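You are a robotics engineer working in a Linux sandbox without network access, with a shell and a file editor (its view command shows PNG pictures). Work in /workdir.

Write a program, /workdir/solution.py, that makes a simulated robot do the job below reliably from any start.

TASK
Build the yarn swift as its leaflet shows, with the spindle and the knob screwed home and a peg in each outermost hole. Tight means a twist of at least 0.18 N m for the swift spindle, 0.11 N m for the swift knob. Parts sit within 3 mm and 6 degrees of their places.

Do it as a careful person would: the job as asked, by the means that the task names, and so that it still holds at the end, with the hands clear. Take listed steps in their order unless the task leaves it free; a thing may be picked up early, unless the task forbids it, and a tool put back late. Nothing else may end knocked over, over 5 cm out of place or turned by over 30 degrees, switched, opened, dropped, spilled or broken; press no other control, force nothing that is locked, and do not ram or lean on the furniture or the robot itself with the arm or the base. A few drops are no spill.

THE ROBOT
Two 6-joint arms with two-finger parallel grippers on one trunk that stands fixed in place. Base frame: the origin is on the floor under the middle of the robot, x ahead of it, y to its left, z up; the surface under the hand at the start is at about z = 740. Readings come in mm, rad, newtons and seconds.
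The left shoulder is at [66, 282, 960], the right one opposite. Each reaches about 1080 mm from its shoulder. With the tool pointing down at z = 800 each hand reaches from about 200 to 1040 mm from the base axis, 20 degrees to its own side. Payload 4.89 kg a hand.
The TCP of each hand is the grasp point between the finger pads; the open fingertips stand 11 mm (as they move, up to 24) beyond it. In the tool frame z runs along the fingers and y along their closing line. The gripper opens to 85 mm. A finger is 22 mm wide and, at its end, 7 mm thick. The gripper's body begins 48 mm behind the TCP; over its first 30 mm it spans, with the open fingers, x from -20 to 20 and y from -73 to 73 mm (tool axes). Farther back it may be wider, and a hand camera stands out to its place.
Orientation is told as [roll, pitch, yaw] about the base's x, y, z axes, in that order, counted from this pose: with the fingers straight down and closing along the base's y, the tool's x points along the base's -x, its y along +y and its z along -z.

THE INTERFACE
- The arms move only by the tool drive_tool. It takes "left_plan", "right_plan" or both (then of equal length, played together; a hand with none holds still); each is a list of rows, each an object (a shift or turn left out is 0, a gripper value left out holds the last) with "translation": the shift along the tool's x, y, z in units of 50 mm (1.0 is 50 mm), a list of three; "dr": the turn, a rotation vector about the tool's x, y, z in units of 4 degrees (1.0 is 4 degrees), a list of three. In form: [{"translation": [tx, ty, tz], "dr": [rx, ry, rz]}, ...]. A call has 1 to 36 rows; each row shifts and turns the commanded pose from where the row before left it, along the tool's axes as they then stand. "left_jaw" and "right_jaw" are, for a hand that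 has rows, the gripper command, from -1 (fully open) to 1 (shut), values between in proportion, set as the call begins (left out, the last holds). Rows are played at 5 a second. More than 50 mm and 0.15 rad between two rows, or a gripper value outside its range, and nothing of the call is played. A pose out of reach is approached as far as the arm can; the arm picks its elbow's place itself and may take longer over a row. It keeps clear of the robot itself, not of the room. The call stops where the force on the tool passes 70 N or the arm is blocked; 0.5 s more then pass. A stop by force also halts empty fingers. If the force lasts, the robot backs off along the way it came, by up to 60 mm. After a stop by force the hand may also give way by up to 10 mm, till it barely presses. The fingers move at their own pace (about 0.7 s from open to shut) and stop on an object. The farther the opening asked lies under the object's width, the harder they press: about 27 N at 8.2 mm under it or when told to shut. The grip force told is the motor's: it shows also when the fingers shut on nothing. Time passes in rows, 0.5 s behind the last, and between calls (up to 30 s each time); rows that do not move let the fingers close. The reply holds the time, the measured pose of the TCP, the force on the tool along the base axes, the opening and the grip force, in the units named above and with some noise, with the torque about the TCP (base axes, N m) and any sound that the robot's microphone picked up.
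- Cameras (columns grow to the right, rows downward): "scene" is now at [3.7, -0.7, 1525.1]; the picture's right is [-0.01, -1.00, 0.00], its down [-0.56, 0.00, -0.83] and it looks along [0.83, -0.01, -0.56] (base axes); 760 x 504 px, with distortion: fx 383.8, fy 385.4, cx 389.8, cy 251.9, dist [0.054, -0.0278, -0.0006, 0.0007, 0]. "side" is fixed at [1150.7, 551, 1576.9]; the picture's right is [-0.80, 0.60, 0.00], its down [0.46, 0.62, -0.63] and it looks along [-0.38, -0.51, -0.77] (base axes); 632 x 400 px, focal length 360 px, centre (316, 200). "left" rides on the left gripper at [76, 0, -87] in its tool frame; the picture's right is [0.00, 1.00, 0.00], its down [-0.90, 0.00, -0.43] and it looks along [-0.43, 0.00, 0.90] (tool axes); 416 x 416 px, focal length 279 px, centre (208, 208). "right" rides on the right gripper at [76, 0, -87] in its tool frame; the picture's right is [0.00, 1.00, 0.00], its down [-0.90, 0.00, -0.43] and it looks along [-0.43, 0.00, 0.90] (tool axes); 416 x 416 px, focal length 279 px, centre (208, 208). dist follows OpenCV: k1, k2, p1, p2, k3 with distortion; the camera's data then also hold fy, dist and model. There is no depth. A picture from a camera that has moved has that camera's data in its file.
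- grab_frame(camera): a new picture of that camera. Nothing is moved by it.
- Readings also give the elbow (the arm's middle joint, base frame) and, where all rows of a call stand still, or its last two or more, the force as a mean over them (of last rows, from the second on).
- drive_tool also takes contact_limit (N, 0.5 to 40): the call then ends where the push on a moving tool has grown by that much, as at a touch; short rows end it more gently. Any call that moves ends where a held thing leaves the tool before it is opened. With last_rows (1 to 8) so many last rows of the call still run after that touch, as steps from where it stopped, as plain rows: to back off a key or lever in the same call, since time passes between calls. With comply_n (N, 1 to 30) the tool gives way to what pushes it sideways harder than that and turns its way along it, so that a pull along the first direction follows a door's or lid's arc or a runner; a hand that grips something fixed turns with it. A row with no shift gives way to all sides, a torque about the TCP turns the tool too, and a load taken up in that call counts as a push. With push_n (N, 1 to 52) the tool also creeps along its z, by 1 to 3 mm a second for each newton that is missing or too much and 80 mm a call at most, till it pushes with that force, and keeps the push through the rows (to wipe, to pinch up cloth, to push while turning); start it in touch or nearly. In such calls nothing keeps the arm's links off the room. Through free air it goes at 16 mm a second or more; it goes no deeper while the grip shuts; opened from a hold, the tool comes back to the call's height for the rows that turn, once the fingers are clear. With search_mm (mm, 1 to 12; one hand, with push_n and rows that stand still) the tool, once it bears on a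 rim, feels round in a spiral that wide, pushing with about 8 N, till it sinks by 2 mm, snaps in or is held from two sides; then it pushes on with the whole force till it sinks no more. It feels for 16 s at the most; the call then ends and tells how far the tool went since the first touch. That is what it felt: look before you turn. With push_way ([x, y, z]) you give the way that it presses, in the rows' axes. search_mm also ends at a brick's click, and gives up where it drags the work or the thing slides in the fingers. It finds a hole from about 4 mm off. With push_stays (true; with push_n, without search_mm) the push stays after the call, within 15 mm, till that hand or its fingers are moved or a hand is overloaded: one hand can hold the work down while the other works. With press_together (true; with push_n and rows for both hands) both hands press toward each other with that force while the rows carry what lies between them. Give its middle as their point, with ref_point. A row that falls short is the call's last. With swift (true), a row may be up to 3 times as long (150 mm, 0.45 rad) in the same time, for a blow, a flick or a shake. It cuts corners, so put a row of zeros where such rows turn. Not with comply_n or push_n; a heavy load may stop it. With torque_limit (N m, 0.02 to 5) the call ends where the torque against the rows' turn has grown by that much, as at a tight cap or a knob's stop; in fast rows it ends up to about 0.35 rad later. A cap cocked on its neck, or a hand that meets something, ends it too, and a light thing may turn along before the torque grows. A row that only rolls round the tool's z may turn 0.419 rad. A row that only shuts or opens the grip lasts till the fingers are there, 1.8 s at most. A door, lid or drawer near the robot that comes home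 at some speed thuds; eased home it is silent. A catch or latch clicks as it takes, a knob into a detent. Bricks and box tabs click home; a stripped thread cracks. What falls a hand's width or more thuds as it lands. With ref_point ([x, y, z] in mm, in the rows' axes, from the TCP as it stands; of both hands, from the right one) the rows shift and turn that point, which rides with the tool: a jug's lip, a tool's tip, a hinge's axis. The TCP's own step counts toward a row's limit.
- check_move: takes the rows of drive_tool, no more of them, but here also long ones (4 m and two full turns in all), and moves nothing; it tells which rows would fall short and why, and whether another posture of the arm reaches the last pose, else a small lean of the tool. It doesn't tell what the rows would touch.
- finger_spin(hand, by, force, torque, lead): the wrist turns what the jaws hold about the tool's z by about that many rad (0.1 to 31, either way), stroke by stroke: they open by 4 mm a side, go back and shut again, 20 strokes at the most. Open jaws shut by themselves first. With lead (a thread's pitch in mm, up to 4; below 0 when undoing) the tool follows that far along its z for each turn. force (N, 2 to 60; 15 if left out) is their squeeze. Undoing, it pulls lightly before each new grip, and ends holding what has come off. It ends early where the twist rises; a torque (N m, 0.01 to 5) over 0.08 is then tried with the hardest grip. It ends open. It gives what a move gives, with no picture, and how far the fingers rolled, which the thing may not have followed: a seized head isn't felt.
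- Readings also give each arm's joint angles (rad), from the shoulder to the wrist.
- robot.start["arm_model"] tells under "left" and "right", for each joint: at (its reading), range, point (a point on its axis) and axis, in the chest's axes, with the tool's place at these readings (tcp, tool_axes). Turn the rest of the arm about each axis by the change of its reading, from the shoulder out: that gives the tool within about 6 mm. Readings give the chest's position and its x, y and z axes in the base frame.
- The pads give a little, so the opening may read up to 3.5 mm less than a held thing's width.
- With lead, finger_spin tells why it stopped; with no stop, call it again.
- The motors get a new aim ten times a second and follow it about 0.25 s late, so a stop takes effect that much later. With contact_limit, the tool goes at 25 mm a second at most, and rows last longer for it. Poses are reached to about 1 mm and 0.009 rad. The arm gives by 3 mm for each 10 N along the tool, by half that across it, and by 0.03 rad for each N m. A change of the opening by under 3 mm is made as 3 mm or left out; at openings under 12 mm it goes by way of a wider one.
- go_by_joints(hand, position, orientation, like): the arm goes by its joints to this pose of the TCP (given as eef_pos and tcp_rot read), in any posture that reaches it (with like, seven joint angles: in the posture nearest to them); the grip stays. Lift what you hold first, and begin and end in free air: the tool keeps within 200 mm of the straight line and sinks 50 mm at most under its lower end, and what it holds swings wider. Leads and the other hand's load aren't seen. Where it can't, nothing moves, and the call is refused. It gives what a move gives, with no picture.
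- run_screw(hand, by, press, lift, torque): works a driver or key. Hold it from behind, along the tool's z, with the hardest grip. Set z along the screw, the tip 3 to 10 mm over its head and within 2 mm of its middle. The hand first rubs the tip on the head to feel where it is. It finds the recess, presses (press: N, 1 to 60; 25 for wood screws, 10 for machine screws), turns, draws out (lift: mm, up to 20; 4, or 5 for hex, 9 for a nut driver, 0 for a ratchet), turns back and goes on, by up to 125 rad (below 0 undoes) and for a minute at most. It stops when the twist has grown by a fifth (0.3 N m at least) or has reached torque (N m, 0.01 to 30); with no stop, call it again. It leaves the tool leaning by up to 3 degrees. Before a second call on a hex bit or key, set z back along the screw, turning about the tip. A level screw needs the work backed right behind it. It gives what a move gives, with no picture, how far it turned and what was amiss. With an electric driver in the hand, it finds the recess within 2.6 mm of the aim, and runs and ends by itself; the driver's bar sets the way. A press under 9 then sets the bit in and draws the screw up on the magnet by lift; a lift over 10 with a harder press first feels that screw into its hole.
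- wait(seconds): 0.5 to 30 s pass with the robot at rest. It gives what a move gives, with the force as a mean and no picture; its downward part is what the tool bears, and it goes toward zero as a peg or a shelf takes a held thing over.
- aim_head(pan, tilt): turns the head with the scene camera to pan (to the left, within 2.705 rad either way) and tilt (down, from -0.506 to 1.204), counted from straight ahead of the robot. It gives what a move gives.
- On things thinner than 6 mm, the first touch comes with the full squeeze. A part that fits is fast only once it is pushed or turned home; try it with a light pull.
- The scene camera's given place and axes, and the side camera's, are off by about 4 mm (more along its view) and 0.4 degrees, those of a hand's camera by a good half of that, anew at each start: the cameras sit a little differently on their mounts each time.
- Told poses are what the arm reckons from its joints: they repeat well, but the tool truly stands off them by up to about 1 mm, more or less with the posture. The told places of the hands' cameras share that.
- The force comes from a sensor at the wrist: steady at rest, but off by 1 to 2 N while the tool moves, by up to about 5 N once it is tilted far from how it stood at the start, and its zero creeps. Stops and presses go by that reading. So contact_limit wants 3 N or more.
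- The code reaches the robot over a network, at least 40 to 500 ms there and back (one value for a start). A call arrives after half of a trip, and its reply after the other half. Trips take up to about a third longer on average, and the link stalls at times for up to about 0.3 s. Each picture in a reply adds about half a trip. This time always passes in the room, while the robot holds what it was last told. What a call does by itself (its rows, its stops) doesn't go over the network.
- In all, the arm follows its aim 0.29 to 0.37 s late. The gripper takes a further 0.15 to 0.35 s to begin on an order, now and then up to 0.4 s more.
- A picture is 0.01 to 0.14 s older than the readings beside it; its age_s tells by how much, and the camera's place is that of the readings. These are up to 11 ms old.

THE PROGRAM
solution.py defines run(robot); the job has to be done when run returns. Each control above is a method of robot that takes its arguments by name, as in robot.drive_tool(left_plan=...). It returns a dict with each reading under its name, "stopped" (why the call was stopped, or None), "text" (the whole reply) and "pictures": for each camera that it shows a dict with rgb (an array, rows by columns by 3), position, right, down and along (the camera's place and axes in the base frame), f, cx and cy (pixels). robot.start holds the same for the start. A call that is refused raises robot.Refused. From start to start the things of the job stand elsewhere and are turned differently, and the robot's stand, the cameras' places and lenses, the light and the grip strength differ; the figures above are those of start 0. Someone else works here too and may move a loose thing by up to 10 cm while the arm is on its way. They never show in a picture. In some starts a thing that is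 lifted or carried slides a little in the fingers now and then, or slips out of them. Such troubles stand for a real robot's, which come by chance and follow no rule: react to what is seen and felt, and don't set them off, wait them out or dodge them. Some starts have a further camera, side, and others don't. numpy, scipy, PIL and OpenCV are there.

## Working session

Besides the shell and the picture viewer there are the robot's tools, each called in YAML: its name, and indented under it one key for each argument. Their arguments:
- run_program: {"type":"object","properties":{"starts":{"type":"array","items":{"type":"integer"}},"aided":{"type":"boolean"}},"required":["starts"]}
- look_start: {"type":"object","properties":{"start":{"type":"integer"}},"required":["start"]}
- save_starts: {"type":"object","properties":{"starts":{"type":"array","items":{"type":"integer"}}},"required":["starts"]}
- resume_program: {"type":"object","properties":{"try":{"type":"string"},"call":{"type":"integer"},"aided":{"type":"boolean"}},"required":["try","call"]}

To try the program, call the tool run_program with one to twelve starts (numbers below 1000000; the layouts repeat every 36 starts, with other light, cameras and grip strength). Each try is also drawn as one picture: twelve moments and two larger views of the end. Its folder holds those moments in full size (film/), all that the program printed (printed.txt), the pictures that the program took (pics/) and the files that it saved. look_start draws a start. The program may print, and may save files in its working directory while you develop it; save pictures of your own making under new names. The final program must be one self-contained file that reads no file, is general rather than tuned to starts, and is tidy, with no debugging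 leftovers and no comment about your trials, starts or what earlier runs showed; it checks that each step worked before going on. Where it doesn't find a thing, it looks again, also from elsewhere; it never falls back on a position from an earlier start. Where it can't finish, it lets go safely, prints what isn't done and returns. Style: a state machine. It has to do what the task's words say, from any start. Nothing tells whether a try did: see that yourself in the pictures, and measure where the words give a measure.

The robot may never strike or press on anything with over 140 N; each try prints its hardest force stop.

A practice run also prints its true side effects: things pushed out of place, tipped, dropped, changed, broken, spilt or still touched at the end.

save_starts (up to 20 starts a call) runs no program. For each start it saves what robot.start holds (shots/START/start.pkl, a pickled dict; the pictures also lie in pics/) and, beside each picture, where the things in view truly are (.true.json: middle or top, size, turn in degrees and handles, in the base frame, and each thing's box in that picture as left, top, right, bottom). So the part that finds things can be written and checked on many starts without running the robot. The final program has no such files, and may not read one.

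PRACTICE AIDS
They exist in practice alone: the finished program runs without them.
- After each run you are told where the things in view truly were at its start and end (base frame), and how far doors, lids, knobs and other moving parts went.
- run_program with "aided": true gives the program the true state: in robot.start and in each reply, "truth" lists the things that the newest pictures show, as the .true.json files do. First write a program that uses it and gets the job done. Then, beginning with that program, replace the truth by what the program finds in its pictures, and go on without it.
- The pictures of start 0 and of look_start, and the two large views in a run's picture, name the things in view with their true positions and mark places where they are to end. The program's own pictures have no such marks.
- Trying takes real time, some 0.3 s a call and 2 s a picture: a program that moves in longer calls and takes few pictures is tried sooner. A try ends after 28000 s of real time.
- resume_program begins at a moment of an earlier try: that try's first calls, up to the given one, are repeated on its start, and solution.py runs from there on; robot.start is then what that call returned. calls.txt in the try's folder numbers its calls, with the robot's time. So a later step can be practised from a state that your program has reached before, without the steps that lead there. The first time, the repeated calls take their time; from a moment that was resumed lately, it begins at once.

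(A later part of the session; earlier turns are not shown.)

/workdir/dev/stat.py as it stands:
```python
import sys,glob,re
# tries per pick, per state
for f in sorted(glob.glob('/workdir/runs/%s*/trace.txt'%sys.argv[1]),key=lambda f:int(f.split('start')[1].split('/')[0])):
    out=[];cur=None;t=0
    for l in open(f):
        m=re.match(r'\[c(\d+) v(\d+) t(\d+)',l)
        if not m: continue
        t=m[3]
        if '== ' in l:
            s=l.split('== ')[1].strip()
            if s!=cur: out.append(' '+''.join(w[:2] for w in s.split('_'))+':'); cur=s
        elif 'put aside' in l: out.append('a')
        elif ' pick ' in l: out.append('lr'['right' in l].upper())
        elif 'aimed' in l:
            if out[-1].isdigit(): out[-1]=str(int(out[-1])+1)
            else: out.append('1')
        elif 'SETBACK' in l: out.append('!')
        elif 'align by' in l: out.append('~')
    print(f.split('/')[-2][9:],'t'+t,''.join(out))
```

run_program:
  starts: [0,2,3,5,6,7,8,9,11,13,14,29]
  aided: true

```text
start 0: the program ran to its end; ended at 1329 s after 503 calls; force stops 0; side effects: none; picture: runs/024_start0/film.png
truly, at the start (base frame, mm): swift foot middle [745.0, 126.0, 758.0], turned -84.0 degrees; cross foot middle [796.0, -182.0, 758.0], turned 2.0 degrees; nylon washer middle [683.0, -79.0, 753.0], turned -90.0 degrees; nylon washer middle [931.0, 219.0, 753.0], turned 18.0 degrees; swift arm middle [780.0, 327.0, 757.0], turned 2.0 degrees; swift arm middle [778.0, 402.0, 757.0], turned 2.0 degrees; yarn peg middle [749.0, -264.0, 806.0], turned -88.0 degrees; yarn peg middle [799.0, -262.0, 806.0], turned -88.0 degrees; yarn peg middle [849.0, -261.0, 806.0], turned -88.0 degrees; yarn peg middle [899.0, -259.0, 806.0], turned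 -88.0 degrees; swift spindle middle [657.0, -247.0, 764.0], turned -91.0 degrees; swift knob middle [739.0, -101.0, 760.0], turned -76.0 degrees; peg holder middle [799.0, -262.0, 760.0], turned -88.0 degrees; yarn swift project board middle [788.0, 72.0, 744.0], turned -88.0 degrees
truly, at the end (base frame, mm): swift foot middle [724.0, 81.0, 758.0], turned -44.0 degrees; cross foot middle [724.0, 81.0, 758.0], turned 47.0 degrees; nylon washer middle [724.0, 80.0, 801.0], turned -97.0 degrees; nylon washer middle [723.0, 81.0, 825.0], turned 13.0 degrees; swift arm middle [724.0, 81.0, 813.0], turned -43.0 degrees; swift arm middle [724.0, 81.0, 813.0], turned 47.0 degrees; yarn peg middle [830.0, 194.0, 856.0], turned -56.0 degrees; yarn peg middle [618.0, -32.0, 856.0], turned -62.0 degrees; yarn peg middle [611.0, 187.0, 856.0], turned -48.0 degrees; yarn peg middle [837.0, -25.0, 856.0], turned -77.0 degrees; swift spindle middle [724.0, 81.0, 796.0], turned -19.0 degrees; swift knob middle [724.0, 81.0, 841.0], turned -61.0 degrees; peg holder middle [799.0, -262.0, 760.0], turned -88.0 degrees
Setback while trying to put on the lower washer: the washer does not go into its place
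Setback while trying to put on the lower arm: the arm slipped out of the fingers
The yarn swift is built.

start 2: the program ran to its end; ended at 1158 s after 409 calls; force stops 0; side effects: none; picture: runs/024_start2/film.png
truly, at the start (base frame, mm): swift foot middle [815.0, 69.0, 758.0], turned 100.0 degrees; cross foot middle [843.0, -183.0, 758.0], turned -1.0 degrees; nylon washer middle [856.0, 266.0, 753.0], turned 119.0 degrees; nylon washer middle [965.0, 206.0, 753.0], turned -112.0 degrees; swift arm middle [850.0, 327.0, 757.0], turned -1.0 degrees; swift arm middle [851.0, 402.0, 757.0], turned -1.0 degrees; yarn peg middle [791.0, -262.0, 806.0], turned -91.0 degrees; yarn peg middle [841.0, -263.0, 806.0], turned -91.0 degrees; yarn peg middle [891.0, -263.0, 806.0], turned -91.0 degrees; yarn peg middle [941.0, -264.0, 806.0], turned -91.0 degrees; swift spindle middle [720.0, 26.0, 764.0], turned -24.0 degrees; swift knob middle [645.0, 8.0, 751.0], turned -107.0 degrees; peg holder middle [841.0, -263.0, 760.0], turned -91.0 degrees; yarn swift project board middle [846.0, 72.0, 744.0], turned -91.0 degrees
truly, at the end (base frame, mm): swift foot middle [838.0, 163.0, 758.0], turned 133.0 degrees; cross foot middle [838.0, 163.0, 758.0], turned 44.0 degrees; nylon washer middle [838.0, 163.0, 825.0], turned 110.0 degrees; nylon washer middle [838.0, 163.0, 801.0], turned -114.0 degrees; swift arm middle [838.0, 163.0, 813.0], turned -47.0 degrees; swift arm middle [838.0, 163.0, 813.0], turned 43.0 degrees; yarn peg middle [951.0, 269.0, 856.0], turned -58.0 degrees; yarn peg middle [944.0, 49.0, 856.0], turned -65.0 degrees; yarn peg middle [733.0, 276.0, 856.0], turned -51.0 degrees; yarn peg middle [725.0, 56.0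, 856.0], turned -59.0 degrees; swift spindle middle [838.0, 163.0, 796.0], turned -70.0 degrees; swift knob middle [838.0, 163.0, 841.0], turned -80.0 degrees
The yarn swift is built.

start 3: the program ran to its end; ended at 1332 s after 430 calls; force stops 0; side effects: none; picture: runs/024_start3/film.png
truly, at the start (base frame, mm): swift foot middle [743.0, -43.0, 758.0], turned 29.0 degrees; cross foot middle [786.0, -167.0, 758.0], turned 1.0 degrees; nylon washer middle [708.0, 171.0, 753.0], turned -12.0 degrees; nylon washer middle [879.0, 209.0, 753.0], turned 18.0 degrees; swift arm middle [777.0, 343.0, 757.0], turned 1.0 degrees; swift arm middle [775.0, 418.0, 757.0], turned 1.0 degrees; yarn peg middle [738.0, -248.0, 806.0], turned -89.0 degrees; yarn peg middle [788.0, -247.0, 806.0], turned -89.0 degrees; yarn peg middle [838.0, -246.0, 806.0], turned -89.0 degrees; yarn peg middle [888.0, -245.0, 806.0], turned -89.0 degrees; swift spindle middle [816.0, -426.0, 755.0], turned -80.0 degrees; swift knob middle [650.0, 176.0, 760.0], turned -86.0 degrees; yarn swift project board middle [781.0, 88.0, 744.0], turned -89.0 degrees; peg holder middle [788.0, -247.0, 760.0], turned -89.0 degrees
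truly, at the end (base frame, mm): swift foot middle [714.0, 7.0, 758.0], turned 45.0 degrees; cross foot middle [714.0, 7.0, 758.0], turned -44.0 degrees; nylon washer middle [714.0, 7.0, 825.0], turned -17.0 degrees; nylon washer middle [714.0, 6.0, 801.0], turned -13.0 degrees; swift arm middle [714.0, 6.0, 813.0], turned 45.0 degrees; swift arm middle [714.0, 7.0, 813.0], turned -45.0 degrees; yarn peg middle [604.0, 116.0, 856.0], turned -56.0 degrees; yarn peg middle [822.0, 117.0, 856.0], turned -69.0 degrees; yarn peg middle [605.0, -104.0, 856.0], turned -67.0 degrees; yarn peg middle [824.0, -103.0, 856.0], turned -80.0 degrees; swift spindle middle [714.0, 7.0, 796.0], turned -171.0 degrees; swift knob middle [714.0, 7.0, 841.0], turned -94.0 degrees; peg holder middle [788.0, -248.0, 760.0], turned -89.0 degrees
The yarn swift is built.

start 5: the program ran to its end; ended at 1244 s after 427 calls; force stops 0; side effects: none; picture: runs/024_start5/film.png
truly, at the start (base frame, mm): swift foot middle [800.0, 105.0, 758.0], turned -94.0 degrees; cross foot middle [799.0, -224.0, 758.0], turned 0.0 degrees; nylon washer middle [610.0, 32.0, 750.0], turned 150.0 degrees; nylon washer middle [953.0, 141.0, 753.0], turned 14.0 degrees; swift arm middle [795.0, 286.0, 757.0], turned 0.0 degrees; swift arm middle [794.0, 361.0, 757.0], turned 0.0 degrees; yarn peg middle [750.0, -305.0, 806.0], turned -90.0 degrees; yarn peg middle [800.0, -304.0, 806.0], turned -90.0 degrees; yarn peg middle [850.0, -304.0, 806.0], turned -90.0 degrees; yarn peg middle [900.0, -304.0, 806.0], turned -90.0 degrees; swift spindle middle [778.0, -363.0, 755.0], turned 93.0 degrees; swift knob middle [743.0, -86.0, 760.0], turned -33.0 degrees; peg holder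 middle [800.0, -304.0, 760.0], turned -90.0 degrees; yarn swift project board middle [797.0, 31.0, 744.0], turned -90.0 degrees
truly, at the end (base frame, mm): swift foot middle [740.0, 42.0, 758.0], turned -135.0 degrees; cross foot middle [739.0, 42.0, 758.0], turned -45.0 degrees; nylon washer middle [739.0, 43.0, 801.0], turned -169.0 degrees; nylon washer middle [739.0, 43.0, 825.0], turned 4.0 degrees; swift arm middle [739.0, 42.0, 813.0], turned 45.0 degrees; swift arm middle [739.0, 42.0, 813.0], turned -45.0 degrees; yarn peg middle [848.0, 152.0, 856.0], turned -55.0 degrees; yarn peg middle [630.0, -68.0, 856.0], turned -67.0 degrees; yarn peg middle [849.0, -67.0, 856.0], turned -66.0 degrees; yarn peg middle [630.0, 152.0, 856.0], turned -52.0 degrees; swift spindle middle [740.0, 42.0, 796.0], turned 57.0 degrees; swift knob middle [740.0, 42.0, 841.0], turned -29.0 degrees; peg holder middle [801.0, -304.0, 760.0], turned -90.0 degrees
The yarn swift is built.

start 6: the program ran to its end; ended at 1588 s after 565 calls; force stops 0; side effects: none; picture: runs/024_start6/film.png
truly, at the start (base frame, mm): swift foot middle [833.0, -8.0, 758.0], turned 137.0 degrees; cross foot middle [841.0, -192.0, 758.0], turned 1.0 degrees; nylon washer middle [694.0, 208.0, 753.0], turned -35.0 degrees; nylon washer middle [912.0, 260.0, 753.0], turned 19.0 degrees; swift arm middle [835.0, 318.0, 757.0], turned 1.0 degrees; swift arm middle [834.0, 393.0, 757.0], turned 1.0 degrees; yarn peg middle [791.0, -272.0, 806.0], turned -89.0 degrees; yarn peg middle [841.0, -272.0, 806.0], turned -89.0 degrees; yarn peg middle [891.0, -271.0, 806.0], turned -89.0 degrees; yarn peg middle [941.0, -270.0, 806.0], turned -89.0 degrees; swift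 spindle middle [691.0, 15.0, 764.0], turned 90.0 degrees; swift knob middle [701.0, 99.0, 760.0], turned -91.0 degrees; peg holder middle [841.0, -272.0, 760.0], turned -89.0 degrees; yarn swift project board middle [838.0, 63.0, 744.0], turned -89.0 degrees
truly, at the end (base frame, mm): swift foot middle [848.0, 93.0, 758.0], turned 121.0 degrees; cross foot middle [848.0, 93.0, 758.0], turned 32.0 degrees; nylon washer middle [848.0, 93.0, 801.0], turned -34.0 degrees; nylon washer middle [847.0, 93.0, 825.0], turned 11.0 degrees; swift arm middle [848.0, 93.0, 813.0], turned -58.0 degrees; swift arm middle [848.0, 93.0, 813.0], turned 32.0 degrees; yarn peg middle [978.0, 176.0, 856.0], turned -55.0 degrees; yarn peg middle [930.0, -38.0, 856.0], turned -78.0 degrees; yarn peg middle [765.0, 224.0, 856.0], turned -54.0 degrees; yarn peg middle [717.0, 10.0, 856.0], turned -65.0 degrees; swift spindle middle [848.0, 93.0, 796.0], turned 79.0 degrees; swift knob middle [848.0, 93.0, 841.0], turned -92.0 degrees
Setback while trying to put on the lower arm: the arm is not where it was
The yarn swift is built.

start 7: the program ran to its end; ended at 1301 s after 482 calls; force stops 0; side effects: none; picture: runs/024_start7/film.png
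truly, at the start (base frame, mm): swift foot middle [795.0, 170.0, 758.0], turned -90.0 degrees; cross foot middle [785.0, -85.0, 758.0], turned 0.0 degrees; nylon washer middle [620.0, 290.0, 753.0], turned -169.0 degrees; nylon washer middle [942.0, 180.0, 753.0], turned 64.0 degrees; swift arm middle [785.0, 425.0, 757.0], turned 0.0 degrees; swift arm middle [785.0, 500.0, 757.0], turned 0.0 degrees; yarn peg middle [735.0, -165.0, 806.0], turned -90.0 degrees; yarn peg middle [785.0, -165.0, 806.0], turned -90.0 degrees; yarn peg middle [835.0, -165.0, 806.0], turned -90.0 degrees; yarn peg middle [885.0, -165.0, 806.0], turned -90.0 degrees; swift spindle middle [792.0, 18.0, 764.0], turned 1.0 degrees; swift knob middle [716.0, 193.0, 760.0], turned -47.0 degrees; yarn swift project board middle [785.0, 170.0, 744.0], turned -90.0 degrees; peg holder middle [785.0, -165.0, 760.0], turned -90.0 degrees
truly, at the end (base frame, mm): swift foot middle [812.0, 189.0, 758.0], turned -46.0 degrees; cross foot middle [812.0, 189.0, 758.0], turned 45.0 degrees; nylon washer middle [813.0, 189.0, 801.0], turned -171.0 degrees; nylon washer middle [812.0, 189.0, 825.0], turned 58.0 degrees; swift arm middle [813.0, 189.0, 813.0], turned -46.0 degrees; swift arm middle [813.0, 189.0, 813.0], turned 44.0 degrees; yarn peg middle [704.0, 300.0, 856.0], turned -61.0 degrees; yarn peg middle [923.0, 298.0, 856.0], turned -53.0 degrees; yarn peg middle [921.0, 78.0, 856.0], turned -62.0 degrees; yarn peg middle [702.0, 81.0, 856.0], turned -68.0 degrees; swift spindle middle [812.0, 189.0, 796.0], turned 15.0 degrees; swift knob middle [812.0, 189.0, 841.0], turned -46.0 degrees
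Setback while trying to lay down the swift foot: the swift foot is not where it was
Setback while trying to put on the lower arm: the arm slipped out of the fingers
The yarn swift is built.

start 8: the program ran to its end; ended at 1492 s after 554 calls; force stops 0; side effects: none; picture: runs/024_start8/film.png
truly, at the start (base frame, mm): swift foot middle [872.0, -23.0, 758.0], turned -153.0 degrees; cross foot middle [845.0, -246.0, 758.0], turned 2.0 degrees; nylon washer middle [734.0, 90.0, 753.0], turned 160.0 degrees; nylon washer middle [892.0, 160.0, 753.0], turned 117.0 degrees; swift arm middle [826.0, 264.0, 757.0], turned 2.0 degrees; swift arm middle [823.0, 339.0, 757.0], turned 2.0 degrees; yarn peg middle [798.0, -328.0, 806.0], turned -88.0 degrees; yarn peg middle [848.0, -326.0, 806.0], turned -88.0 degrees; yarn peg middle [898.0, -324.0, 806.0], turned -88.0 degrees; yarn peg middle [948.0, -322.0, 806.0], turned -88.0 degrees; swift spindle middle [900.0, -422.0, 754.0], turned -106.0 degrees; swift knob middle [672.0, -36.0, 760.0], turned -145.0 degrees; peg holder middle [848.0, -326.0, 760.0], turned -88.0 degrees; yarn swift project board middle [836.0, 9.0, 744.0], turned -88.0 degrees
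truly, at the end (base frame, mm): swift foot middle [767.0, -33.0, 758.0], turned -134.0 degrees; cross foot middle [767.0, -33.0, 758.0], turned -43.0 degrees; nylon washer middle [768.0, -33.0, 801.0], turned 157.0 degrees; nylon washer middle [767.0, -33.0, 825.0], turned 122.0 degrees; swift arm middle [767.0, -33.0, 813.0], turned 46.0 degrees; swift arm middle [767.0, -33.0, 813.0], turned -44.0 degrees; yarn peg middle [875.0, 78.0, 856.0], turned -62.0 degrees; yarn peg middle [659.0, -145.0, 856.0], turned -58.0 degrees; yarn peg middle [656.0, 75.0, 856.0], turned -59.0 degrees; yarn peg middle [879.0, -141.0, 856.0], turned -86.0 degrees; swift spindle middle [767.0, -33.0, 796.0], turned -138.0 degrees; swift knob middle [767.0, -33.0, 841.0], turned -133.0 degrees
Setback while trying to put on the lower arm: the arm slipped out of the fingers
Setback while trying to put on the upper arm: the arm slipped out of the fingers
Setback while trying to put on the upper washer: the washer slipped out of the fingers
The yarn swift is built.

start 9: the program ran to its end; ended at 1377 s after 519 calls; force stops 0; side effects: none; picture: runs/024_start9/film.png
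truly, at the start (base frame, mm): swift foot middle [796.0, 201.0, 758.0], turned -18.0 degrees; cross foot middle [797.0, -104.0, 758.0], turned 0.0 degrees; nylon washer middle [622.0, 354.0, 753.0], turned 95.0 degrees; nylon washer middle [947.0, 85.0, 753.0], turned -75.0 degrees; swift arm middle [795.0, 406.0, 757.0], turned 0.0 degrees; swift arm middle [795.0, 481.0, 757.0], turned 0.0 degrees; yarn peg middle [747.0, -185.0, 806.0], turned -90.0 degrees; yarn peg middle [797.0, -184.0, 806.0], turned -90.0 degrees; yarn peg middle [847.0, -184.0, 806.0], turned -90.0 degrees; yarn peg middle [897.0, -184.0, 806.0], turned -90.0 degrees; swift spindle middle [728.0, -271.0, 755.0], turned -77.0 degrees; swift knob middle [685.0, 35.0, 760.0], turned 58.0 degrees; yarn swift project board middle [796.0, 151.0, 744.0], turned -90.0 degrees; peg holder middle [797.0, -184.0, 760.0], turned -90.0 degrees
truly, at the end (base frame, mm): swift foot middle [745.0, 142.0, 758.0], turned 15.0 degrees; cross foot middle [745.0, 141.0, 758.0], turned 105.0 degrees; nylon washer middle [744.0, 141.0, 801.0], turned 80.0 degrees; nylon washer middle [745.0, 141.0, 825.0], turned -75.0 degrees; swift arm middle [745.0, 141.0, 813.0], turned 14.0 degrees; swift arm middle [745.0, 141.0, 813.0], turned -77.0 degrees; yarn peg middle [709.0, 292.0, 856.0], turned -57.0 degrees; yarn peg middle [895.0, 178.0, 856.0], turned -72.0 degrees; yarn peg middle [780.0, -10.0, 856.0], turned -57.0 degrees; yarn peg middle [594.0, 104.0, 856.0], turned -61.0 degrees; swift spindle middle [745.0, 142.0, 796.0], turned -161.0 degrees; swift knob middle [745.0, 142.0, 841.0], turned 62.0 degrees
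Setback while trying to lay the cross foot into it: the cross foot does not sit right
Setback while trying to lay the cross foot into it: the cross foot does not sit right
The yarn swift is built.

start 11: the program ran to its end; ended at 1177 s after 433 calls; force stops 0; side effects: none; picture: runs/024_start11/film.png
truly, at the start (base frame, mm): swift foot middle [876.0, -6.0, 758.0], turned -89.0 degrees; cross foot middle [844.0, -229.0, 758.0], turned 2.0 degrees; nylon washer middle [678.0, 118.0, 753.0], turned 82.0 degrees; nylon washer middle [955.0, 13.0, 753.0], turned -35.0 degrees; swift arm middle [829.0, 281.0, 757.0], turned 2.0 degrees; swift arm middle [827.0, 356.0, 757.0], turned 2.0 degrees; yarn peg middle [796.0, -310.0, 806.0], turned -88.0 degrees; yarn peg middle [846.0, -309.0, 806.0], turned -88.0 degrees; yarn peg middle [896.0, -308.0, 806.0], turned -88.0 degrees; yarn peg middle [946.0, -306.0, 806.0], turned -88.0 degrees; swift spindle middle [745.0, 30.0, 764.0], turned -115.0 degrees; swift knob middle [722.0, -108.0, 760.0], turned -171.0 degrees; peg holder middle [846.0, -309.0, 760.0], turned -88.0 degrees; yarn swift project board middle [836.0, 26.0, 744.0], turned -88.0 degrees
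truly, at the end (base frame, mm): swift foot middle [785.0, 62.0, 758.0], turned -73.0 degrees; cross foot middle [785.0, 62.0, 758.0], turned 18.0 degrees; nylon washer middle [786.0, 62.0, 801.0], turned 77.0 degrees; nylon washer middle [785.0, 62.0, 825.0], turned -23.0 degrees; swift arm middle [785.0, 62.0, 813.0], turned -72.0 degrees; swift arm middle [785.0, 62.0, 813.0], turned 17.0 degrees; yarn peg middle [637.0, 17.0, 856.0], turned -58.0 degrees; yarn peg middle [739.0, 210.0, 856.0], turned -47.0 degrees; yarn peg middle [933.0, 108.0, 856.0], turned -60.0 degrees; yarn peg middle [832.0, -85.0, 856.0], turned -68.0 degrees; swift spindle middle [785.0, 62.0, 796.0], turned -17.0 degrees; swift knob middle [785.0, 62.0, 841.0], turned -149.0 degrees
The yarn swift is built.

start 13: the program ran to its end; ended at 1173 s after 425 calls; force stops 0; side effects: none; picture: runs/024_start13/film.png
truly, at the start (base frame, mm): swift foot middle [801.0, 169.0, 758.0], turned 153.0 degrees; cross foot middle [786.0, 17.0, 758.0], turned 1.0 degrees; nylon washer middle [765.0, 460.0, 753.0], turned -163.0 degrees; nylon washer middle [954.0, 139.0, 753.0], turned -53.0 degrees; swift arm middle [775.0, 527.0, 757.0], turned 1.0 degrees; swift arm middle [773.0, 602.0, 757.0], turned 1.0 degrees; yarn peg middle [737.0, -64.0, 806.0], turned -89.0 degrees; yarn peg middle [787.0, -63.0, 806.0], turned -89.0 degrees; yarn peg middle [837.0, -62.0, 806.0], turned -89.0 degrees; yarn peg middle [887.0, -61.0, 806.0], turned -89.0 degrees; swift spindle middle [587.0, 198.0, 754.0], turned 123.0 degrees; swift knob middle [736.0, 331.0, 760.0], turned 11.0 degrees; peg holder middle [787.0, -63.0, 760.0], turned -89.0 degrees; yarn swift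 project board middle [780.0, 272.0, 744.0], turned -89.0 degrees
truly, at the end (base frame, mm): swift foot middle [741.0, 210.0, 758.0], turned 135.0 degrees; cross foot middle [741.0, 210.0, 758.0], turned 46.0 degrees; nylon washer middle [741.0, 210.0, 825.0], turned 169.0 degrees; nylon washer middle [741.0, 210.0, 801.0], turned -56.0 degrees; swift arm middle [741.0, 210.0, 813.0], turned -46.0 degrees; swift arm middle [741.0, 210.0, 813.0], turned 44.0 degrees; yarn peg middle [633.0, 320.0, 856.0], turned -62.0 degrees; yarn peg middle [849.0, 98.0, 856.0], turned -81.0 degrees; yarn peg middle [852.0, 318.0, 856.0], turned -62.0 degrees; yarn peg middle [630.0, 102.0, 856.0], turned -75.0 degrees; swift spindle middle [741.0, 210.0, 796.0], turned -70.0 degrees; swift knob middle [741.0, 210.0, 841.0], turned 11.0 degrees; yarn swift project board middle [781.0, 272.0, 744.0], turned -89.0 degrees
Setback while trying to lay down the swift foot: the swift foot is not where it was
The yarn swift is built.

start 14: the program ran to its end; ended at 1199 s after 445 calls; force stops 0; side effects: none; picture: runs/024_start14/film.png
truly, at the start (base frame, mm): swift foot middle [698.0, 112.0, 758.0], turned -88.0 degrees; cross foot middle [797.0, -98.0, 758.0], turned 0.0 degrees; nylon washer middle [626.0, 125.0, 753.0], turned -37.0 degrees; nylon washer middle [952.0, 312.0, 753.0], turned -79.0 degrees; swift arm middle [795.0, 412.0, 757.0], turned 0.0 degrees; swift arm middle [794.0, 487.0, 757.0], turned 0.0 degrees; yarn peg middle [748.0, -178.0, 806.0], turned -90.0 degrees; yarn peg middle [798.0, -178.0, 806.0], turned -90.0 degrees; yarn peg middle [848.0, -178.0, 806.0], turned -90.0 degrees; yarn peg middle [898.0, -177.0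, 806.0], turned -90.0 degrees; swift spindle middle [626.0, -174.0, 764.0], turned -152.0 degrees; swift knob middle [617.0, 68.0, 760.0], turned -81.0 degrees; peg holder middle [798.0, -178.0, 760.0], turned -90.0 degrees; yarn swift project board middle [796.0, 157.0, 744.0], turned -90.0 degrees
truly, at the end (base frame, mm): swift foot middle [746.0, 188.0, 758.0], turned -104.0 degrees; cross foot middle [745.0, 188.0, 758.0], turned -14.0 degrees; nylon washer middle [746.0, 187.0, 801.0], turned -35.0 degrees; nylon washer middle [745.0, 188.0, 825.0], turned -88.0 degrees; swift arm middle [746.0, 187.0, 813.0], turned 75.0 degrees; swift arm middle [746.0, 187.0, 813.0], turned -15.0 degrees; yarn peg middle [786.0, 337.0, 856.0], turned -57.0 degrees; yarn peg middle [895.0, 147.0, 856.0], turned -69.0 degrees; yarn peg middle [706.0, 38.0, 856.0], turned -64.0 degrees; yarn peg middle [596.0, 227.0, 856.0], turned -50.0 degrees; swift spindle middle [746.0, 188.0, 796.0], turned -74.0 degrees; swift knob middle [746.0, 188.0, 841.0], turned -76.0 degrees
Setback while trying to lay down the swift foot: the swift foot is not where it was
The yarn swift is built.

start 29: the program ran to its end; ended at 1424 s after 499 calls; force stops 0; side effects: none; picture: runs/024_start29/film.png
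truly, at the start (base frame, mm): swift foot middle [813.0, 190.0, 758.0], turned -84.0 degrees; cross foot middle [790.0, -74.0, 758.0], turned 0.0 degrees; nylon washer middle [813.0, 563.0, 752.0], turned 74.0 degrees; nylon washer middle [894.0, 66.0, 753.0], turned -147.0 degrees; swift arm middle [717.0, 260.0, 757.0], turned 97.0 degrees; swift arm middle [792.0, 511.0, 757.0], turned 0.0 degrees; yarn peg middle [740.0, -154.0, 806.0], turned -90.0 degrees; yarn peg middle [790.0, -154.0, 806.0], turned -90.0 degrees; yarn peg middle [840.0, -155.0, 806.0], turned -90.0 degrees; yarn peg middle [890.0, -155.0, 806.0], turned -90.0 degrees; swift spindle middle [628.0, 139.0, 764.0], turned -167.0 degrees; swift knob middle [612.0, -72.0, 760.0], turned -63.0 degrees; peg holder middle [790.0, -154.0, 760.0], turned -90.0 degrees; yarn swift project board middle [791.0, 181.0, 744.0], turned -90.0 degrees
truly, at the end (base frame, mm): swift foot middle [738.0, 235.0, 758.0], turned -89.0 degrees; cross foot middle [738.0, 235.0, 758.0], turned 0.0 degrees; nylon washer middle [739.0, 235.0, 825.0], turned 46.0 degrees; nylon washer middle [739.0, 235.0, 801.0], turned -132.0 degrees; swift arm middle [739.0, 235.0, 813.0], turned 92.0 degrees; swift arm middle [738.0, 235.0, 813.0], turned 2.0 degrees; yarn peg middle [893.0, 239.0, 856.0], turned -69.0 degrees; yarn peg middle [584.0, 230.0, 856.0], turned -63.0 degrees; yarn peg middle [734.0, 390.0, 856.0], turned 69.0 degrees; yarn peg middle [743.0, 80.0, 856.0], turned -72.0 degrees; swift spindle middle [738.0, 235.0, 796.0], turned -179.0 degrees; swift knob middle [738.0, 235.0, 841.0], turned -38.0 degrees
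Setback while trying to stand a peg in each outermost hole: the peg slipped out of the fingers
The yarn swift is built.
```

```bash
cd /workdir; python dev/stat.py 024; cat dev/f.sh; ls runs/024_start0
```

```text
0 t1329  SU: CHSI: FO:L1 CRFO:R1 SP:R1 TISP: LOWA:L3!1L1 LOAR:L!L1 UPAR:L1 UPWA:L1 KN:R1 TIKN: PE:R1L1R1R1 IN:
2 t1158  SU: CHSI: FO:L1 CRFO:R1 SP:R1 TISP: LOWA:L1 LOAR:L1 UPAR:L1 UPWA:L1 KN:L1 TIKN: PE:R1R1R1L1 IN:
3 t1332  SU: CHSI: FO:R1 CRFO:R1 SP:aR1R1 TISP: LOWA:L1 LOAR:L1 UPAR:L1 UPWA:L1 KN:L1 TIKN: PE:~R1R1R1R1 IN:
5 t1244  SU: CHSI: FO:L1 CRFO:R1 SP:aR1R1 TISP: LOWA:L1 LOAR:L1 UPAR:L1 UPWA:L1 KN:R1 TIKN: PE:~R1R1R1R1 IN:
6 t1588  SU: CHSI: FO:aR1L1 CRFO:R1 SP:L1 TISP: LOWA:L1 LOAR:L!aaaaaaaaaaaaL1 UPAR:L1 UPWA:L1 KN:L1 TIKN: PE:R1R1R1L5 IN:
7 t1300  SU: CHSI: FO:L!L1 CRFO:L1 SP:aR1L1 TISP: LOWA:L1 LOAR:L!L1 UPAR:L1 UPWA:L1 KN:L1 TIKN: PE:L1R1R1L1 IN:
8 t1492  SU: CHSI: FO:aL1R1 CRFO:R1 SP:aR1R1 TISP: LOWA:R1 LOAR:L!R1L1 UPAR:L!L1 UPWA:L!L1 KN:L1 TIKN: PE:R1R1R1R1 IN:
9 t1377  SU: CHSI: FO:L1 CRFO:R1!L1!L1 SP:aR1R1 TISP: LOWA:L1 LOAR:L1 UPAR:L1 UPWA:L1 KN:L1 TIKN: PE:R1L1R1L1 IN:
11 t1177  SU: CHSI: FO:aL1L1 CRFO:R1 SP:R1 TISP: LOWA:L1 LOAR:L1 UPAR:L1 UPWA:R1 KN:L1 TIKN: PE:R1R1R1R1 IN:
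13 t1173  SU: CHSI: FO:L!L1 CRFO:L1 SP:L1 TISP: LOWA:L1 LOAR:L1 UPAR:L1 UPWA:L1 KN:L1 TIKN: PE:R1L1L1L1 IN:
14 t1199  SU: CHSI: FO:L!L1 CRFO:L1 SP:L1 TISP: LOWA:L1 LOAR:L1 UPAR:L1 UPWA:L1 KN:L1 TIKN: PE:~L1R1R1L1 IN:
29 t1424  SU: CHSI: FO:aL1aL1L1 CRFO:L1 SP:L1 TISP: LOWA:L1 LOAR:L1 UPAR:L1 UPWA:L1 KN:L1 TIKN: PE:R!~R1L1aL1L1R1 IN:
#!/bin/bash
# f.sh RUN PATTERN N [width] [before]
grep -v "aimed\|lower to" /workdir/runs/$1/trace.txt | grep -m1 -B${5:-0} -A$3 -- "$2" | head -$(($3+1+${5:-0})) | sed 's/ cpu[0-9]*//; s/  */ /g; s/\[ /[/g; s/truth-est/T/' | cut -c1-${4:-160}
calls.txt
film
film.png
pics
printed.txt
solution.py
trace.pkl
trace.txt
```

```bash
cd /workdir; grep -n "SETBACK\|==" runs/024_start0/trace.txt | head -30; awk '/== LOWER_WASHER/{f=1} /== LOWER_ARM/{f=0} f' runs/024_start0/trace.txt | cut -c1-230
```

```text
1:[c0 v0 t0 cpu0] == SURVEY
5:[c41 v18 t60 cpu18] == CHOOSE_SITE
7:[c41 v18 t60 cpu19] == FOOT
15:[c62 v24 t119 cpu22] == CROSS_FOOT
27:[c88 v31 t172 cpu24] == SPINDLE
39:[c113 v39 t227 cpu27] == TIGHTEN_SPINDLE
47:[c135 v43 t424 cpu31] == LOWER_WASHER
69:[c172 v52 t501 cpu42] SETBACK the washer does not go into its place
77:[c202 v63 t548 cpu43] == LOWER_WASHER
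89:[c228 v70 t607 cpu55] == LOWER_ARM
94:[c239 v73 t628 cpu56] SETBACK the arm slipped out of the fingers
97:[c258 v81 t654 cpu59] == LOWER_ARM
109:[c284 v88 t712 cpu61] == UPPER_ARM
121:[c308 v95 t761 cpu63] == UPPER_WASHER
133:[c332 v102 t811 cpu68] == KNOB
146:[c360 v110 t898 cpu71] == TIGHTEN_KNOB
153:[c382 v114 t1085 cpu76] == PEGS
165:[c406 v121 t1138 cpu80] == PEGS
177:[c430 v128 t1187 cpu82] == PEGS
189:[c455 v135 t1241 cpu84] == PEGS
201:[c478 v142 t1282 cpu86] == INSPECT
[c135 v43 t424 cpu31] == LOWER_WASHER
[c139 v45 t431 cpu31]  located washer [683.3 -79.9 753. ] tilt0.0 yaw101.9  | truth-est [-0.3  0.9  0. ] tilt0 yaw-90.0
[c139 v45 t431 cpu41]  pick washer left lean0 cost1.0 open52 grip [ 0.  0. 21.] goal [725.8  81.3 801.1] tilt0.0 yaw121.5
[c145 v46 t450 cpu41]  picked gap 35.9
[c149 v48 t455 cpu41]   grip change [ 0.  -0.1  0.1] [-0.1  0.2 -0. ] score 0.84  | truth-est [0.4 0.3 1.1] tilt0 yaw-79.0
[c149 v48 t455 cpu41]   swift 0.80 [726.1  81.4 758. ] tilt0.0 yaw136.4  | truth-est [-0.1  0.6 -0. ] tilt0 yaw-44.0
[c150 v48 t457 cpu41]   aimed err [ 0.2 -0.5 -0.4] at [726.1  81.4 849. ]
[c151 v48 t459 cpu41]   lower to 839.0: touched True z 844.1
[c153 v48 t465 cpu42]    FEEL stopped in row 1 (left hand): it sank and bears again, or is held from two sides; the commanded pose is now the measured one ['the left tool went since the first touch: [-0.9, 1.3, -7.3]'] z 864.8 [[7
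[c153 v48 t465 cpu42]   came down False 35.4
[c158 v50 t470 cpu42]   grip change [1.5 0.9 0.6] [ 0.1  0.2 -0. ] score 0.47  | truth-est [ 1.8 -0.3  2.2] tilt13 yaw-83.0
[c158 v50 t470 cpu42]   swift 0.78 [726.1  81.5 758. ] tilt0.0 yaw136.3  | truth-est [-0.1  1.5  0. ] tilt0 yaw-44.0
[c159 v50 t472 cpu42]   aimed err [ 0.4  0.2 -0.5] at [726.1  81.5 849. ]
[c160 v50 t475 cpu42]   lower to 839.0: touched True z 842.0
[c162 v50 t481 cpu42]    FEEL stopped in row 1 (left hand): it sank and bears again, or is held from two sides; the commanded pose is now the measured one ['the left tool went since the first touch: [-2.5, 1.1, -6.4]'] z 863.5 [[7
[c162 v50 t481 cpu42]   came down False 34.6
[c167 v52 t486 cpu42]   grip change [0.  0.1 0. ] [-0.   0.1  0. ] score 0.40  | truth-est [ 1.6 -0.4  1.7] tilt13 yaw-84.0
[c167 v52 t486 cpu42]   swift 0.79 [725.7  81.2 758. ] tilt0.0 yaw136.3  | truth-est [-0.7  0.8 -0. ] tilt0 yaw-44.0
[c168 v52 t488 cpu42]   aimed err [-0.1  0.5 -0. ] at [726.9  81.2 849. ]
[c169 v52 t490 cpu42]   lower to 839.0: touched True z 841.9
[c171 v52 t499 cpu42]    FEEL stopped in row 1 (left hand): it sank and bears again, or is held from two sides; the commanded pose is now the measured one ['the left tool went since the first touch: [-5.1, 0.9, -6.1]'] z 863.5 [[7
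[c171 v52 t499 cpu42]   came down False 34.8
[c172 v52 t501 cpu42] SETBACK the washer does not go into its place
[c175 v53 t505 cpu42]   grip change [-3.5 -0.7 -2.7] [-0.1 16.8 -0.1] score 0.82  | truth-est [-1.3  1.5  2.5] tilt18 yaw-102.0
[c176 v53 t507 cpu42]   aimed err [-0.  -0.2 -0.2] at [731.1 -30.8 762. ]
[c177 v53 t509 cpu42]   lower to 745.0: touched True z 757.3
[c198 v61 t540 cpu43]   swift 0.80 [723.6  81.7 758. ] tilt0.0 yaw136.4  | truth-est [0.4 0.3 0. ] tilt0 yaw-44.0
[c198 v61 t540 cpu43] survey arm [778. 402. 757.] t180; arm [780. 327. 757.] t0; peg [ 749. -263.  807.] t0; peg [ 799. -261.  806.] t0; peg [ 849. -260.  806.] t0; peg [ 899. -258.  806.] t0; washer [728. -28. 753.] t0; washer [9
[c202 v63 t548 cpu43]   swift 0.76 [723.8  82.3 758.1] tilt0.0 yaw136.3  | truth-est [ 0.2 -0.3 -0.1] tilt0 yaw-44.0
[c202 v63 t548 cpu43]  height_in_seat spindle -0.5  | truth-est [ 0.2 -0.3 -0.6] tilt0 yaw-19.0
[c202 v63 t548 cpu43] == LOWER_WASHER
[c206 v65 t554 cpu44]  located washer [728.5 -28.7 753. ] tilt0.0 yaw100.1  | truth-est [ 0.5 -0.3  0. ] tilt0 yaw-102.0
[c206 v65 t554 cpu54]  pick washer left lean0 cost1.0 open52 grip [ 0.  0. 21.] goal [723.8  82.3 801.1] tilt0.0 yaw106.3
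[c214 v66 t582 cpu54]  picked gap 35.1
[c218 v68 t586 cpu54]   grip change [ 0.2 -0.1  0.2] [-0.   0.2  0. ] score 0.73  | truth-est [0.3 0.5 0.3] tilt0 yaw-97.0
[c218 v68 t586 cpu54]   swift 0.81 [724.  81. 758.] tilt0.0 yaw136.4  | truth-est [ 0.  1. -0.] tilt0 yaw-44.0
[c220 v68 t589 cpu54]   aimed err [-0.   0.5  0.1] at [724.  81. 849.]
[c221 v68 t592 cpu54]   lower to 839.0: touched False z 839.3
[c222 v68 t598 cpu54]   lower to 797.0: touched True z 800.7
[c222 v68 t598 cpu54]   came down True -0.3
[c228 v70 t607 cpu55]   swift 0.78 [723.9  80.9 758.1] tilt0.0 yaw136.4  | truth-est [ 0.1  1.1 -0.1] tilt0 yaw-44.0
[c228 v70 t607 cpu55]  height_in_seat washer -1.3  | truth-est [ 0. -0. -0.] tilt0 yaw-97.0
```

```bash
cd /workdir; awk '/== LOWER_ARM/{f=1} /== UPPER_ARM/{f=0} f' runs/024_start6/trace.txt | cut -c1-210 | sed 's/ cpu[0-9]*//; s/  */ /g'
```

```text
[c184 v55 t563] == LOWER_ARM
[c188 v57 t572] located arm [835.3 317.7 757. ] tilt0.0 yaw0.6 | truth-est [-0.3 1.3 0. ] tilt0 yaw1.0
[c188 v57 t572] pick arm left lean0 cost1.1 open46 grip [ 0. 0. 18.7] goal [847.7 91.4 813. ] tilt0.0 yaw-59.7
[c190 v58 t577] SETBACK the arm is not where it was
[c209 v66 t608] swift 0.79 [847.3 92.9 758. ] tilt0.0 yaw119.8 | truth-est [-0.3 -0.9 -0. ] tilt0 yaw120.0
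[c209 v66 t608] survey arm [805. 355. 757.] t0; arm [834. 393. 757.] t180; peg [ 791. -271. 807.] t0; peg [ 890. -270. 807.] t0; peg [ 840. -270. 807.] t0; peg [ 940. -269. 807.] t0; washer [913. 260.
[c209 v66 t608] == LOWER_ARM
[c214 v68 t625] located arm [804.9 354.1 757. ] tilt0.0 yaw-0.6 | truth-est [0.1 0.9 0. ] tilt0 yaw-1.0
[c214 v68 t625] put aside arm
[c218 v70 t635] located arm [834.6 392.7 757. ] tilt180.0 yaw0.6 | truth-est [-0.6 1.3 -0. ] tilt180 yaw1.0
[c218 v70 t635] put aside arm
[c222 v72 t644] located arm [804.9 354.2 757. ] tilt0.0 yaw-0.6 | truth-est [0.1 0.8 0. ] tilt0 yaw-1.0
[c222 v72 t644] put aside arm
[c232 v74 t670] located arm [775.2 354.4 757. ] tilt0.0 yaw-0.6 | truth-est [-0.2 0.6 -0. ] tilt0 yaw-1.0
[c232 v74 t670] put aside arm
[c236 v76 t680] located arm [834.6 392.7 757. ] tilt180.0 yaw0.6 | truth-est [-0.6 1.3 0. ] tilt180 yaw1.0
[c236 v76 t680] put aside arm
[c240 v78 t690] located arm [775.1 354.2 757. ] tilt0.0 yaw-0.6 | truth-est [-0.1 0.8 -0. ] tilt0 yaw-1.0
[c240 v78 t690] put aside arm
[c250 v80 t718] located arm [752.1 354.5 757. ] tilt0.0 yaw-0.5 | truth-est [-0.1 0.5 0. ] tilt0 yaw0.0
[c250 v80 t718] put aside arm
[c254 v82 t729] located arm [834.6 392.8 757. ] tilt180.0 yaw0.6 | truth-est [-0.6 1.2 -0. ] tilt180 yaw1.0
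[c254 v82 t729] put aside arm
[c258 v84 t739] located arm [752.2 354.2 757. ] tilt0.0 yaw-0.5 | truth-est [-0.2 0.8 -0. ] tilt0 yaw0.0
[c258 v84 t739] put aside arm
[c268 v86 t766] located arm [732.2 353.7 757. ] tilt0.0 yaw-0.1 | truth-est [-0.2 0.3 0. ] tilt0 yaw0.0
[c268 v86 t766] put aside arm
[c272 v88 t776] located arm [834.7 392.8 757. ] tilt180.0 yaw0.6 | truth-est [-0.7 1.2 -0. ] tilt180 yaw1.0
[c272 v88 t776] put aside arm
[c276 v90 t785] located arm [732.3 353.6 757. ] tilt0.0 yaw-0.1 | truth-est [-0.3 0.4 -0. ] tilt0 yaw0.0
[c276 v90 t785] put aside arm
[c286 v92 t812] located arm [713.6 353.2 757. ] tilt0.0 yaw-0.1 | truth-est [-0.6 0.8 -0. ] tilt0 yaw0.0
[c286 v92 t812] pick arm left lean0 cost3.2 open46 grip [-70. 0. 22.7] goal [847.3 92.9 813. ] tilt0.0 yaw-60.2
[c292 v93 t825] picked gap 30.0
[c296 v95 t832] grip change [-0.4 0.1 0.1] [ 0. 0. -0.1] score 0.88 | truth-est [-0.2 0.3 -0.1] tilt0 yaw-60.0
[c296 v95 t832] swift 0.52 [847.7 91.4 758. ] tilt0.0 yaw120.6 | truth-est [-0.7 0.6 -0. ] tilt0 yaw120.0
[c298 v95 t835] aimed err [-0. 0.5 -0.4] at [847.7 91.4 853. ]
[c299 v95 t838] lower to 843.0: touched False z 842.9
[c300 v95 t843] lower to 809.0: touched True z 812.5
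[c300 v95 t843] came down True -0.5
[c306 v97 t855] swift 0.84 [847.4 91.2 758. ] tilt0.0 yaw120.5 | truth-est [-0.4 0.8 0. ] tilt0 yaw120.0
[c306 v97 t855] height_in_seat arm -0.2 | truth-est [ 0.3 0.6 -0. ] tilt0 yaw-60.0
```

```bash
cd /workdir; awk '/== CROSS_FOOT/{f=1} /== SPINDLE/{f=0} f' runs/024_start9/trace.txt | cut -c1-210 | sed 's/ cpu[0-9]*//; s/  */ /g'; echo; tail -42 runs/024_start6/trace.txt | cut -c1-180 | sed 's/ cpu[0-9]*//; s/  */ /g' | head -36
```

```text
[c63 v24 t119] == CROSS_FOOT
[c69 v26 t134] located cross foot [ 796.9 -105.2 758. ] tilt180.0 yaw0.1 | truth-est [0.1 1.2 0. ] tilt180 yaw0.0
[c69 v26 t134] pick cross foot right lean0 cost2.2 open56 grip [-35. 0. 18.5] goal [744.9 141.2 761. ] tilt180.0 yaw105.1
[c75 v27 t146] picked gap 40.0
[c79 v29 t152] grip change [ 0. 0.1 -0.3] [-0. 0.3 -0.1] score 0.97 | truth-est [-0.9 0.4 -0.2] tilt180 yaw105.0
[c79 v29 t152] swift 0.75 [746.5 140.6 758. ] tilt0.0 yaw-165.2 | truth-est [-0.5 0.4 -0. ] tilt0 yaw15.0
[c82 v29 t156] aimed err [ 0.4 -0.1 -0.5] at [746.5 140.6 780. ]
[c83 v29 t159] lower to 770.0: touched False z 769.5
[c84 v29 t161] lower to 760.0: touched True z 766.6
[c84 v29 t161] came down True 8.6
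[c90 v31 t172] swift 0.91 [746.3 140.4 757.9] tilt0.0 yaw-164.9 | truth-est [-0.3 0.6 0.1] tilt0 yaw15.0
[c90 v31 t172] height_in_seat cross foot None | truth-est [-0.5 0.4 -0. ] tilt0 yaw15.0
[c90 v31 t172] SETBACK the cross foot does not sit right
[c110 v39 t200] swift 0.74 [745.7 141. 757.9] tilt0.0 yaw-164.9 | truth-est [ 0.3 -0. 0.1] tilt0 yaw15.0
[c110 v39 t200] survey cross foot [746. 141. 763.] t176; arm [794. 481. 757.] t180; arm [794. 406. 757.] t0; peg [ 747. -185. 807.] t0; peg [ 797. -185. 807.] t0; peg [ 847. -185. 807.] t0; peg [ 897. 
[c110 v39 t200] == CROSS_FOOT
[c114 v41 t211] swift 0.89 [746.3 140.4 758. ] tilt0.0 yaw-165.0 | truth-est [-0.3 0.6 0. ] tilt0 yaw15.0
[c114 v41 t211] height_in_seat cross foot None | truth-est [ 0.3 -0. 0.1] tilt0 yaw15.0
[c120 v43 t227] located cross foot [746.2 141.6 762. ] tilt168.4 yaw105.2 | truth-est [ 0.8 0.4 -0. ] tilt168 yaw105.0
[c120 v43 t227] pick cross foot left lean0 cost2.0 open56 grip [-35. 0. 18.5] goal [746.3 140.4 761. ] tilt180.0 yaw105.0
[c126 v44 t239] picked gap 40.0
[c130 v46 t242] grip change [-0. -1. 0.1] [-0. -0. 0.2] score 0.93 | truth-est [ 0.4 -0.4 -0.2] tilt180 yaw105.0
[c130 v46 t242] swift 0.77 [745.1 141.3 757.7] tilt0.0 yaw-164.8 | truth-est [ 0.9 -0.3 0.3] tilt0 yaw15.0
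[c131 v46 t244] aimed err [ 0.4 -0.5 0.1] at [745.1 141.3 779.7]
[c132 v46 t247] lower to 769.7: touched False z 769.8
[c133 v46 t249] lower to 759.7: touched True z 765.9
[c133 v46 t249] came down True 8.2
[c139 v48 t259] swift 0.92 [745. 141.8 758. ] tilt0.0 yaw-164.8 | truth-est [ 1. -0.8 0. ] tilt0 yaw15.0
[c139 v48 t259] height_in_seat cross foot 3.7 | truth-est [ 0.9 -0.3 0.3] tilt0 yaw15.0
[c139 v48 t259] SETBACK the cross foot does not sit right
[c157 v56 t285] swift 0.73 [745.8 141.7 757.4] tilt0.0 yaw-164.9 | truth-est [ 0.2 -0.7 0.6] tilt0 yaw15.0
[c157 v56 t285] survey cross foot [746. 141. 761.] t172; arm [794. 481. 757.] t180; arm [794. 406. 757.] t0; peg [ 747. -186. 807.] t0; peg [ 797. -186. 807.] t0; peg [ 847. -186. 807.] t0; peg [ 897. 
[c157 v56 t285] == CROSS_FOOT
[c161 v58 t296] swift 0.88 [746.3 140.5 757.9] tilt0.0 yaw-164.9 | truth-est [-0.3 0.5 0.1] tilt0 yaw15.0
[c161 v58 t296] height_in_seat cross foot None | truth-est [ 0.2 -0.7 0.6] tilt0 yaw15.0
[c165 v60 t306] located cross foot [747.1 140.6 761.7] tilt168.5 yaw105.3 | truth-est [-0.1 0.4 0.3] tilt168 yaw105.0
[c165 v60 t306] pick cross foot left lean0 cost2.1 open56 grip [35. 0. 18.5] goal [746.3 140.5 760.9] tilt180.0 yaw105.1
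[c172 v61 t325] picked gap 40.0
[c176 v63 t328] grip change [ 0.9 -1. -0.2] [-0. 0.4 0.1] score 0.89 | truth-est [ 1. 0.2 -0.2] tilt180 yaw105.0
[c176 v63 t328] swift 0.64 [744.6 141.4 758.1] tilt0.0 yaw-164.8 | truth-est [ 1.4 -0.4 -0.1] tilt0 yaw15.0
[c179 v63 t332] aimed err [-0.1 0.1 -0.2] at [744.6 141.4 780.1]
[c180 v63 t335] lower to 770.1: touched False z 769.8
[c181 v63 t337] lower to 760.1: touched False z 760.8
[c181 v63 t337] came down True 2.8
[c187 v65 t347] swift 0.88 [744.7 141.7 758. ] tilt0.0 yaw-164.9 | truth-est [ 0.3 -0.7 0. ] tilt0 yaw15.0
[c187 v65 t347] height_in_seat cross foot -0.4 | truth-est [ 0.4 -0.4 -0.1] tilt0 yaw15.0

[c477 v144 t1422] swift 0.86 [847.5 94.4 758. ] tilt0.0 yaw120.7 | truth-est [ 0.5 -1.4 0. ] tilt0 yaw121.0 armyaw121.6
[c477 v144 t1422] height_in_seat peg 0.2 | truth-est [ 0.9 -0.5 -0.5] tilt0 yaw-63.0
[c477 v144 t1422] == PEGS
[c481 v146 t1430] located peg [ 807. -271.3 806.5] tilt0.0 yaw-3.2 | truth-est [ 0. -0.7 -0.5] tilt0 yaw-89.0
[c481 v146 t1430] pick peg left lean-30 cost2.2 open30 grip [ 6. 0. 21.2] goal [979.5 175.7 856.5] tilt0.0 yaw31.6
[c489 v147 t1449] picked gap 13.5
[c493 v149 t1457] grip change [ 0.9 -0.5 0.1] [ 0.2 0.5 -0.1] score 0.68 | truth-est [ 1.3 0.9 -3. ] tilt0 yaw-55.0
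[c493 v149 t1457] swift 0.00 [847.5 94.4 758. ] tilt0.0 yaw120.7 | truth-est [ 0.5 -1.4 0. ] tilt0 yaw121.0 armyaw120.9
[c495 v149 t1461] aimed err [ 0.2 0.7 -0. ] at [980.5 174.6 874.3]
[c496 v149 t1464] lower to 864.3: touched False z 865.2
[c497 v149 t1466] lower to 852.3: touched True z 864.8
[c498 v149 t1469] came down False 8.0
[c503 v151 t1475] grip change [ 0.3 -0. 0. ] [-0.2 0.1 0.1] score 0.69 | truth-est [ 1.5 -0. -3.6] tilt0 yaw-56.0
[c503 v151 t1475] swift 0.81 [847.7 93.3 757.9] tilt0.0 yaw121.0 | truth-est [ 0.3 -0.3 0.1] tilt0 yaw121.0 armyaw121.7
[c504 v151 t1477] aimed err [ 0.2 0. -0.9] at [979.1 174.6 874.1]
[c505 v151 t1480] lower to 864.1: touched False z 865.6
[c506 v151 t1482] lower to 852.1: touched True z 865.8
[c507 v151 t1485] came down False 9.3
[c512 v153 t1491] grip change [ 0. 0.2 -0. ] [ 0. 0. -0.] score 0.65 | truth-est [ 1.9 -0.2 -3.5] tilt1 yaw-55.0
[c512 v153 t1491] swift 0.00 [847.7 93.3 757.9] tilt0.0 yaw121.0 | truth-est [ 0.3 -0.3 0.1] tilt0 yaw121.0 armyaw121.9
[c514 v153 t1494] aimed err [-0.1 0.4 -0.5] at [980. 175. 874.2]
[c515 v153 t1498] lower to 864.2: touched False z 865.8
[c516 v153 t1499] lower to 852.2: touched True z 865.7
[c517 v153 t1502] came down False 9.2
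[c522 v155 t1508] grip change [-0.1 -0.2 -0. ] [ 0. -0. -0.] score 0.64 | truth-est [ 2.1 -0.2 -3.5] tilt0 yaw-55.0
[c522 v155 t1508] swift 0.00 [847.7 93.3 757.9] tilt0.0 yaw121.0 | truth-est [ 0.3 -0.3 0.1] tilt0 yaw121.0 armyaw122.2
[c523 v155 t1511] aimed err [ 0. -0.3 -0.1] at [978.9 176.6 874. ]
[c524 v155 t1514] lower to 864.0: touched False z 865.4
[c525 v155 t1515] lower to 852.0: touched True z 865.5
[c526 v155 t1519] came down False 9.2
[c531 v157 t1524] grip change [ 0.1 -0.1 0. ] [-0. 0.1 0. ] score 0.67 | truth-est [ 1.6 0.5 -3.4] tilt1 yaw-55.0
[c531 v157 t1524] swift 0.00 [847.7 93.3 757.9] tilt0.0 yaw121.0 | truth-est [ 0.3 -0.3 0.1] tilt0 yaw121.0 armyaw122.1
[c532 v157 t1527] aimed err [-0.2 -0.1 -0.5] at [977.7 175.9 873.6]
[c533 v157 t1530] lower to 863.6: touched False z 863.8
[c534 v157 t1532] lower to 851.6: touched False z 853.1
[c534 v157 t1532] came down True -2.6
```

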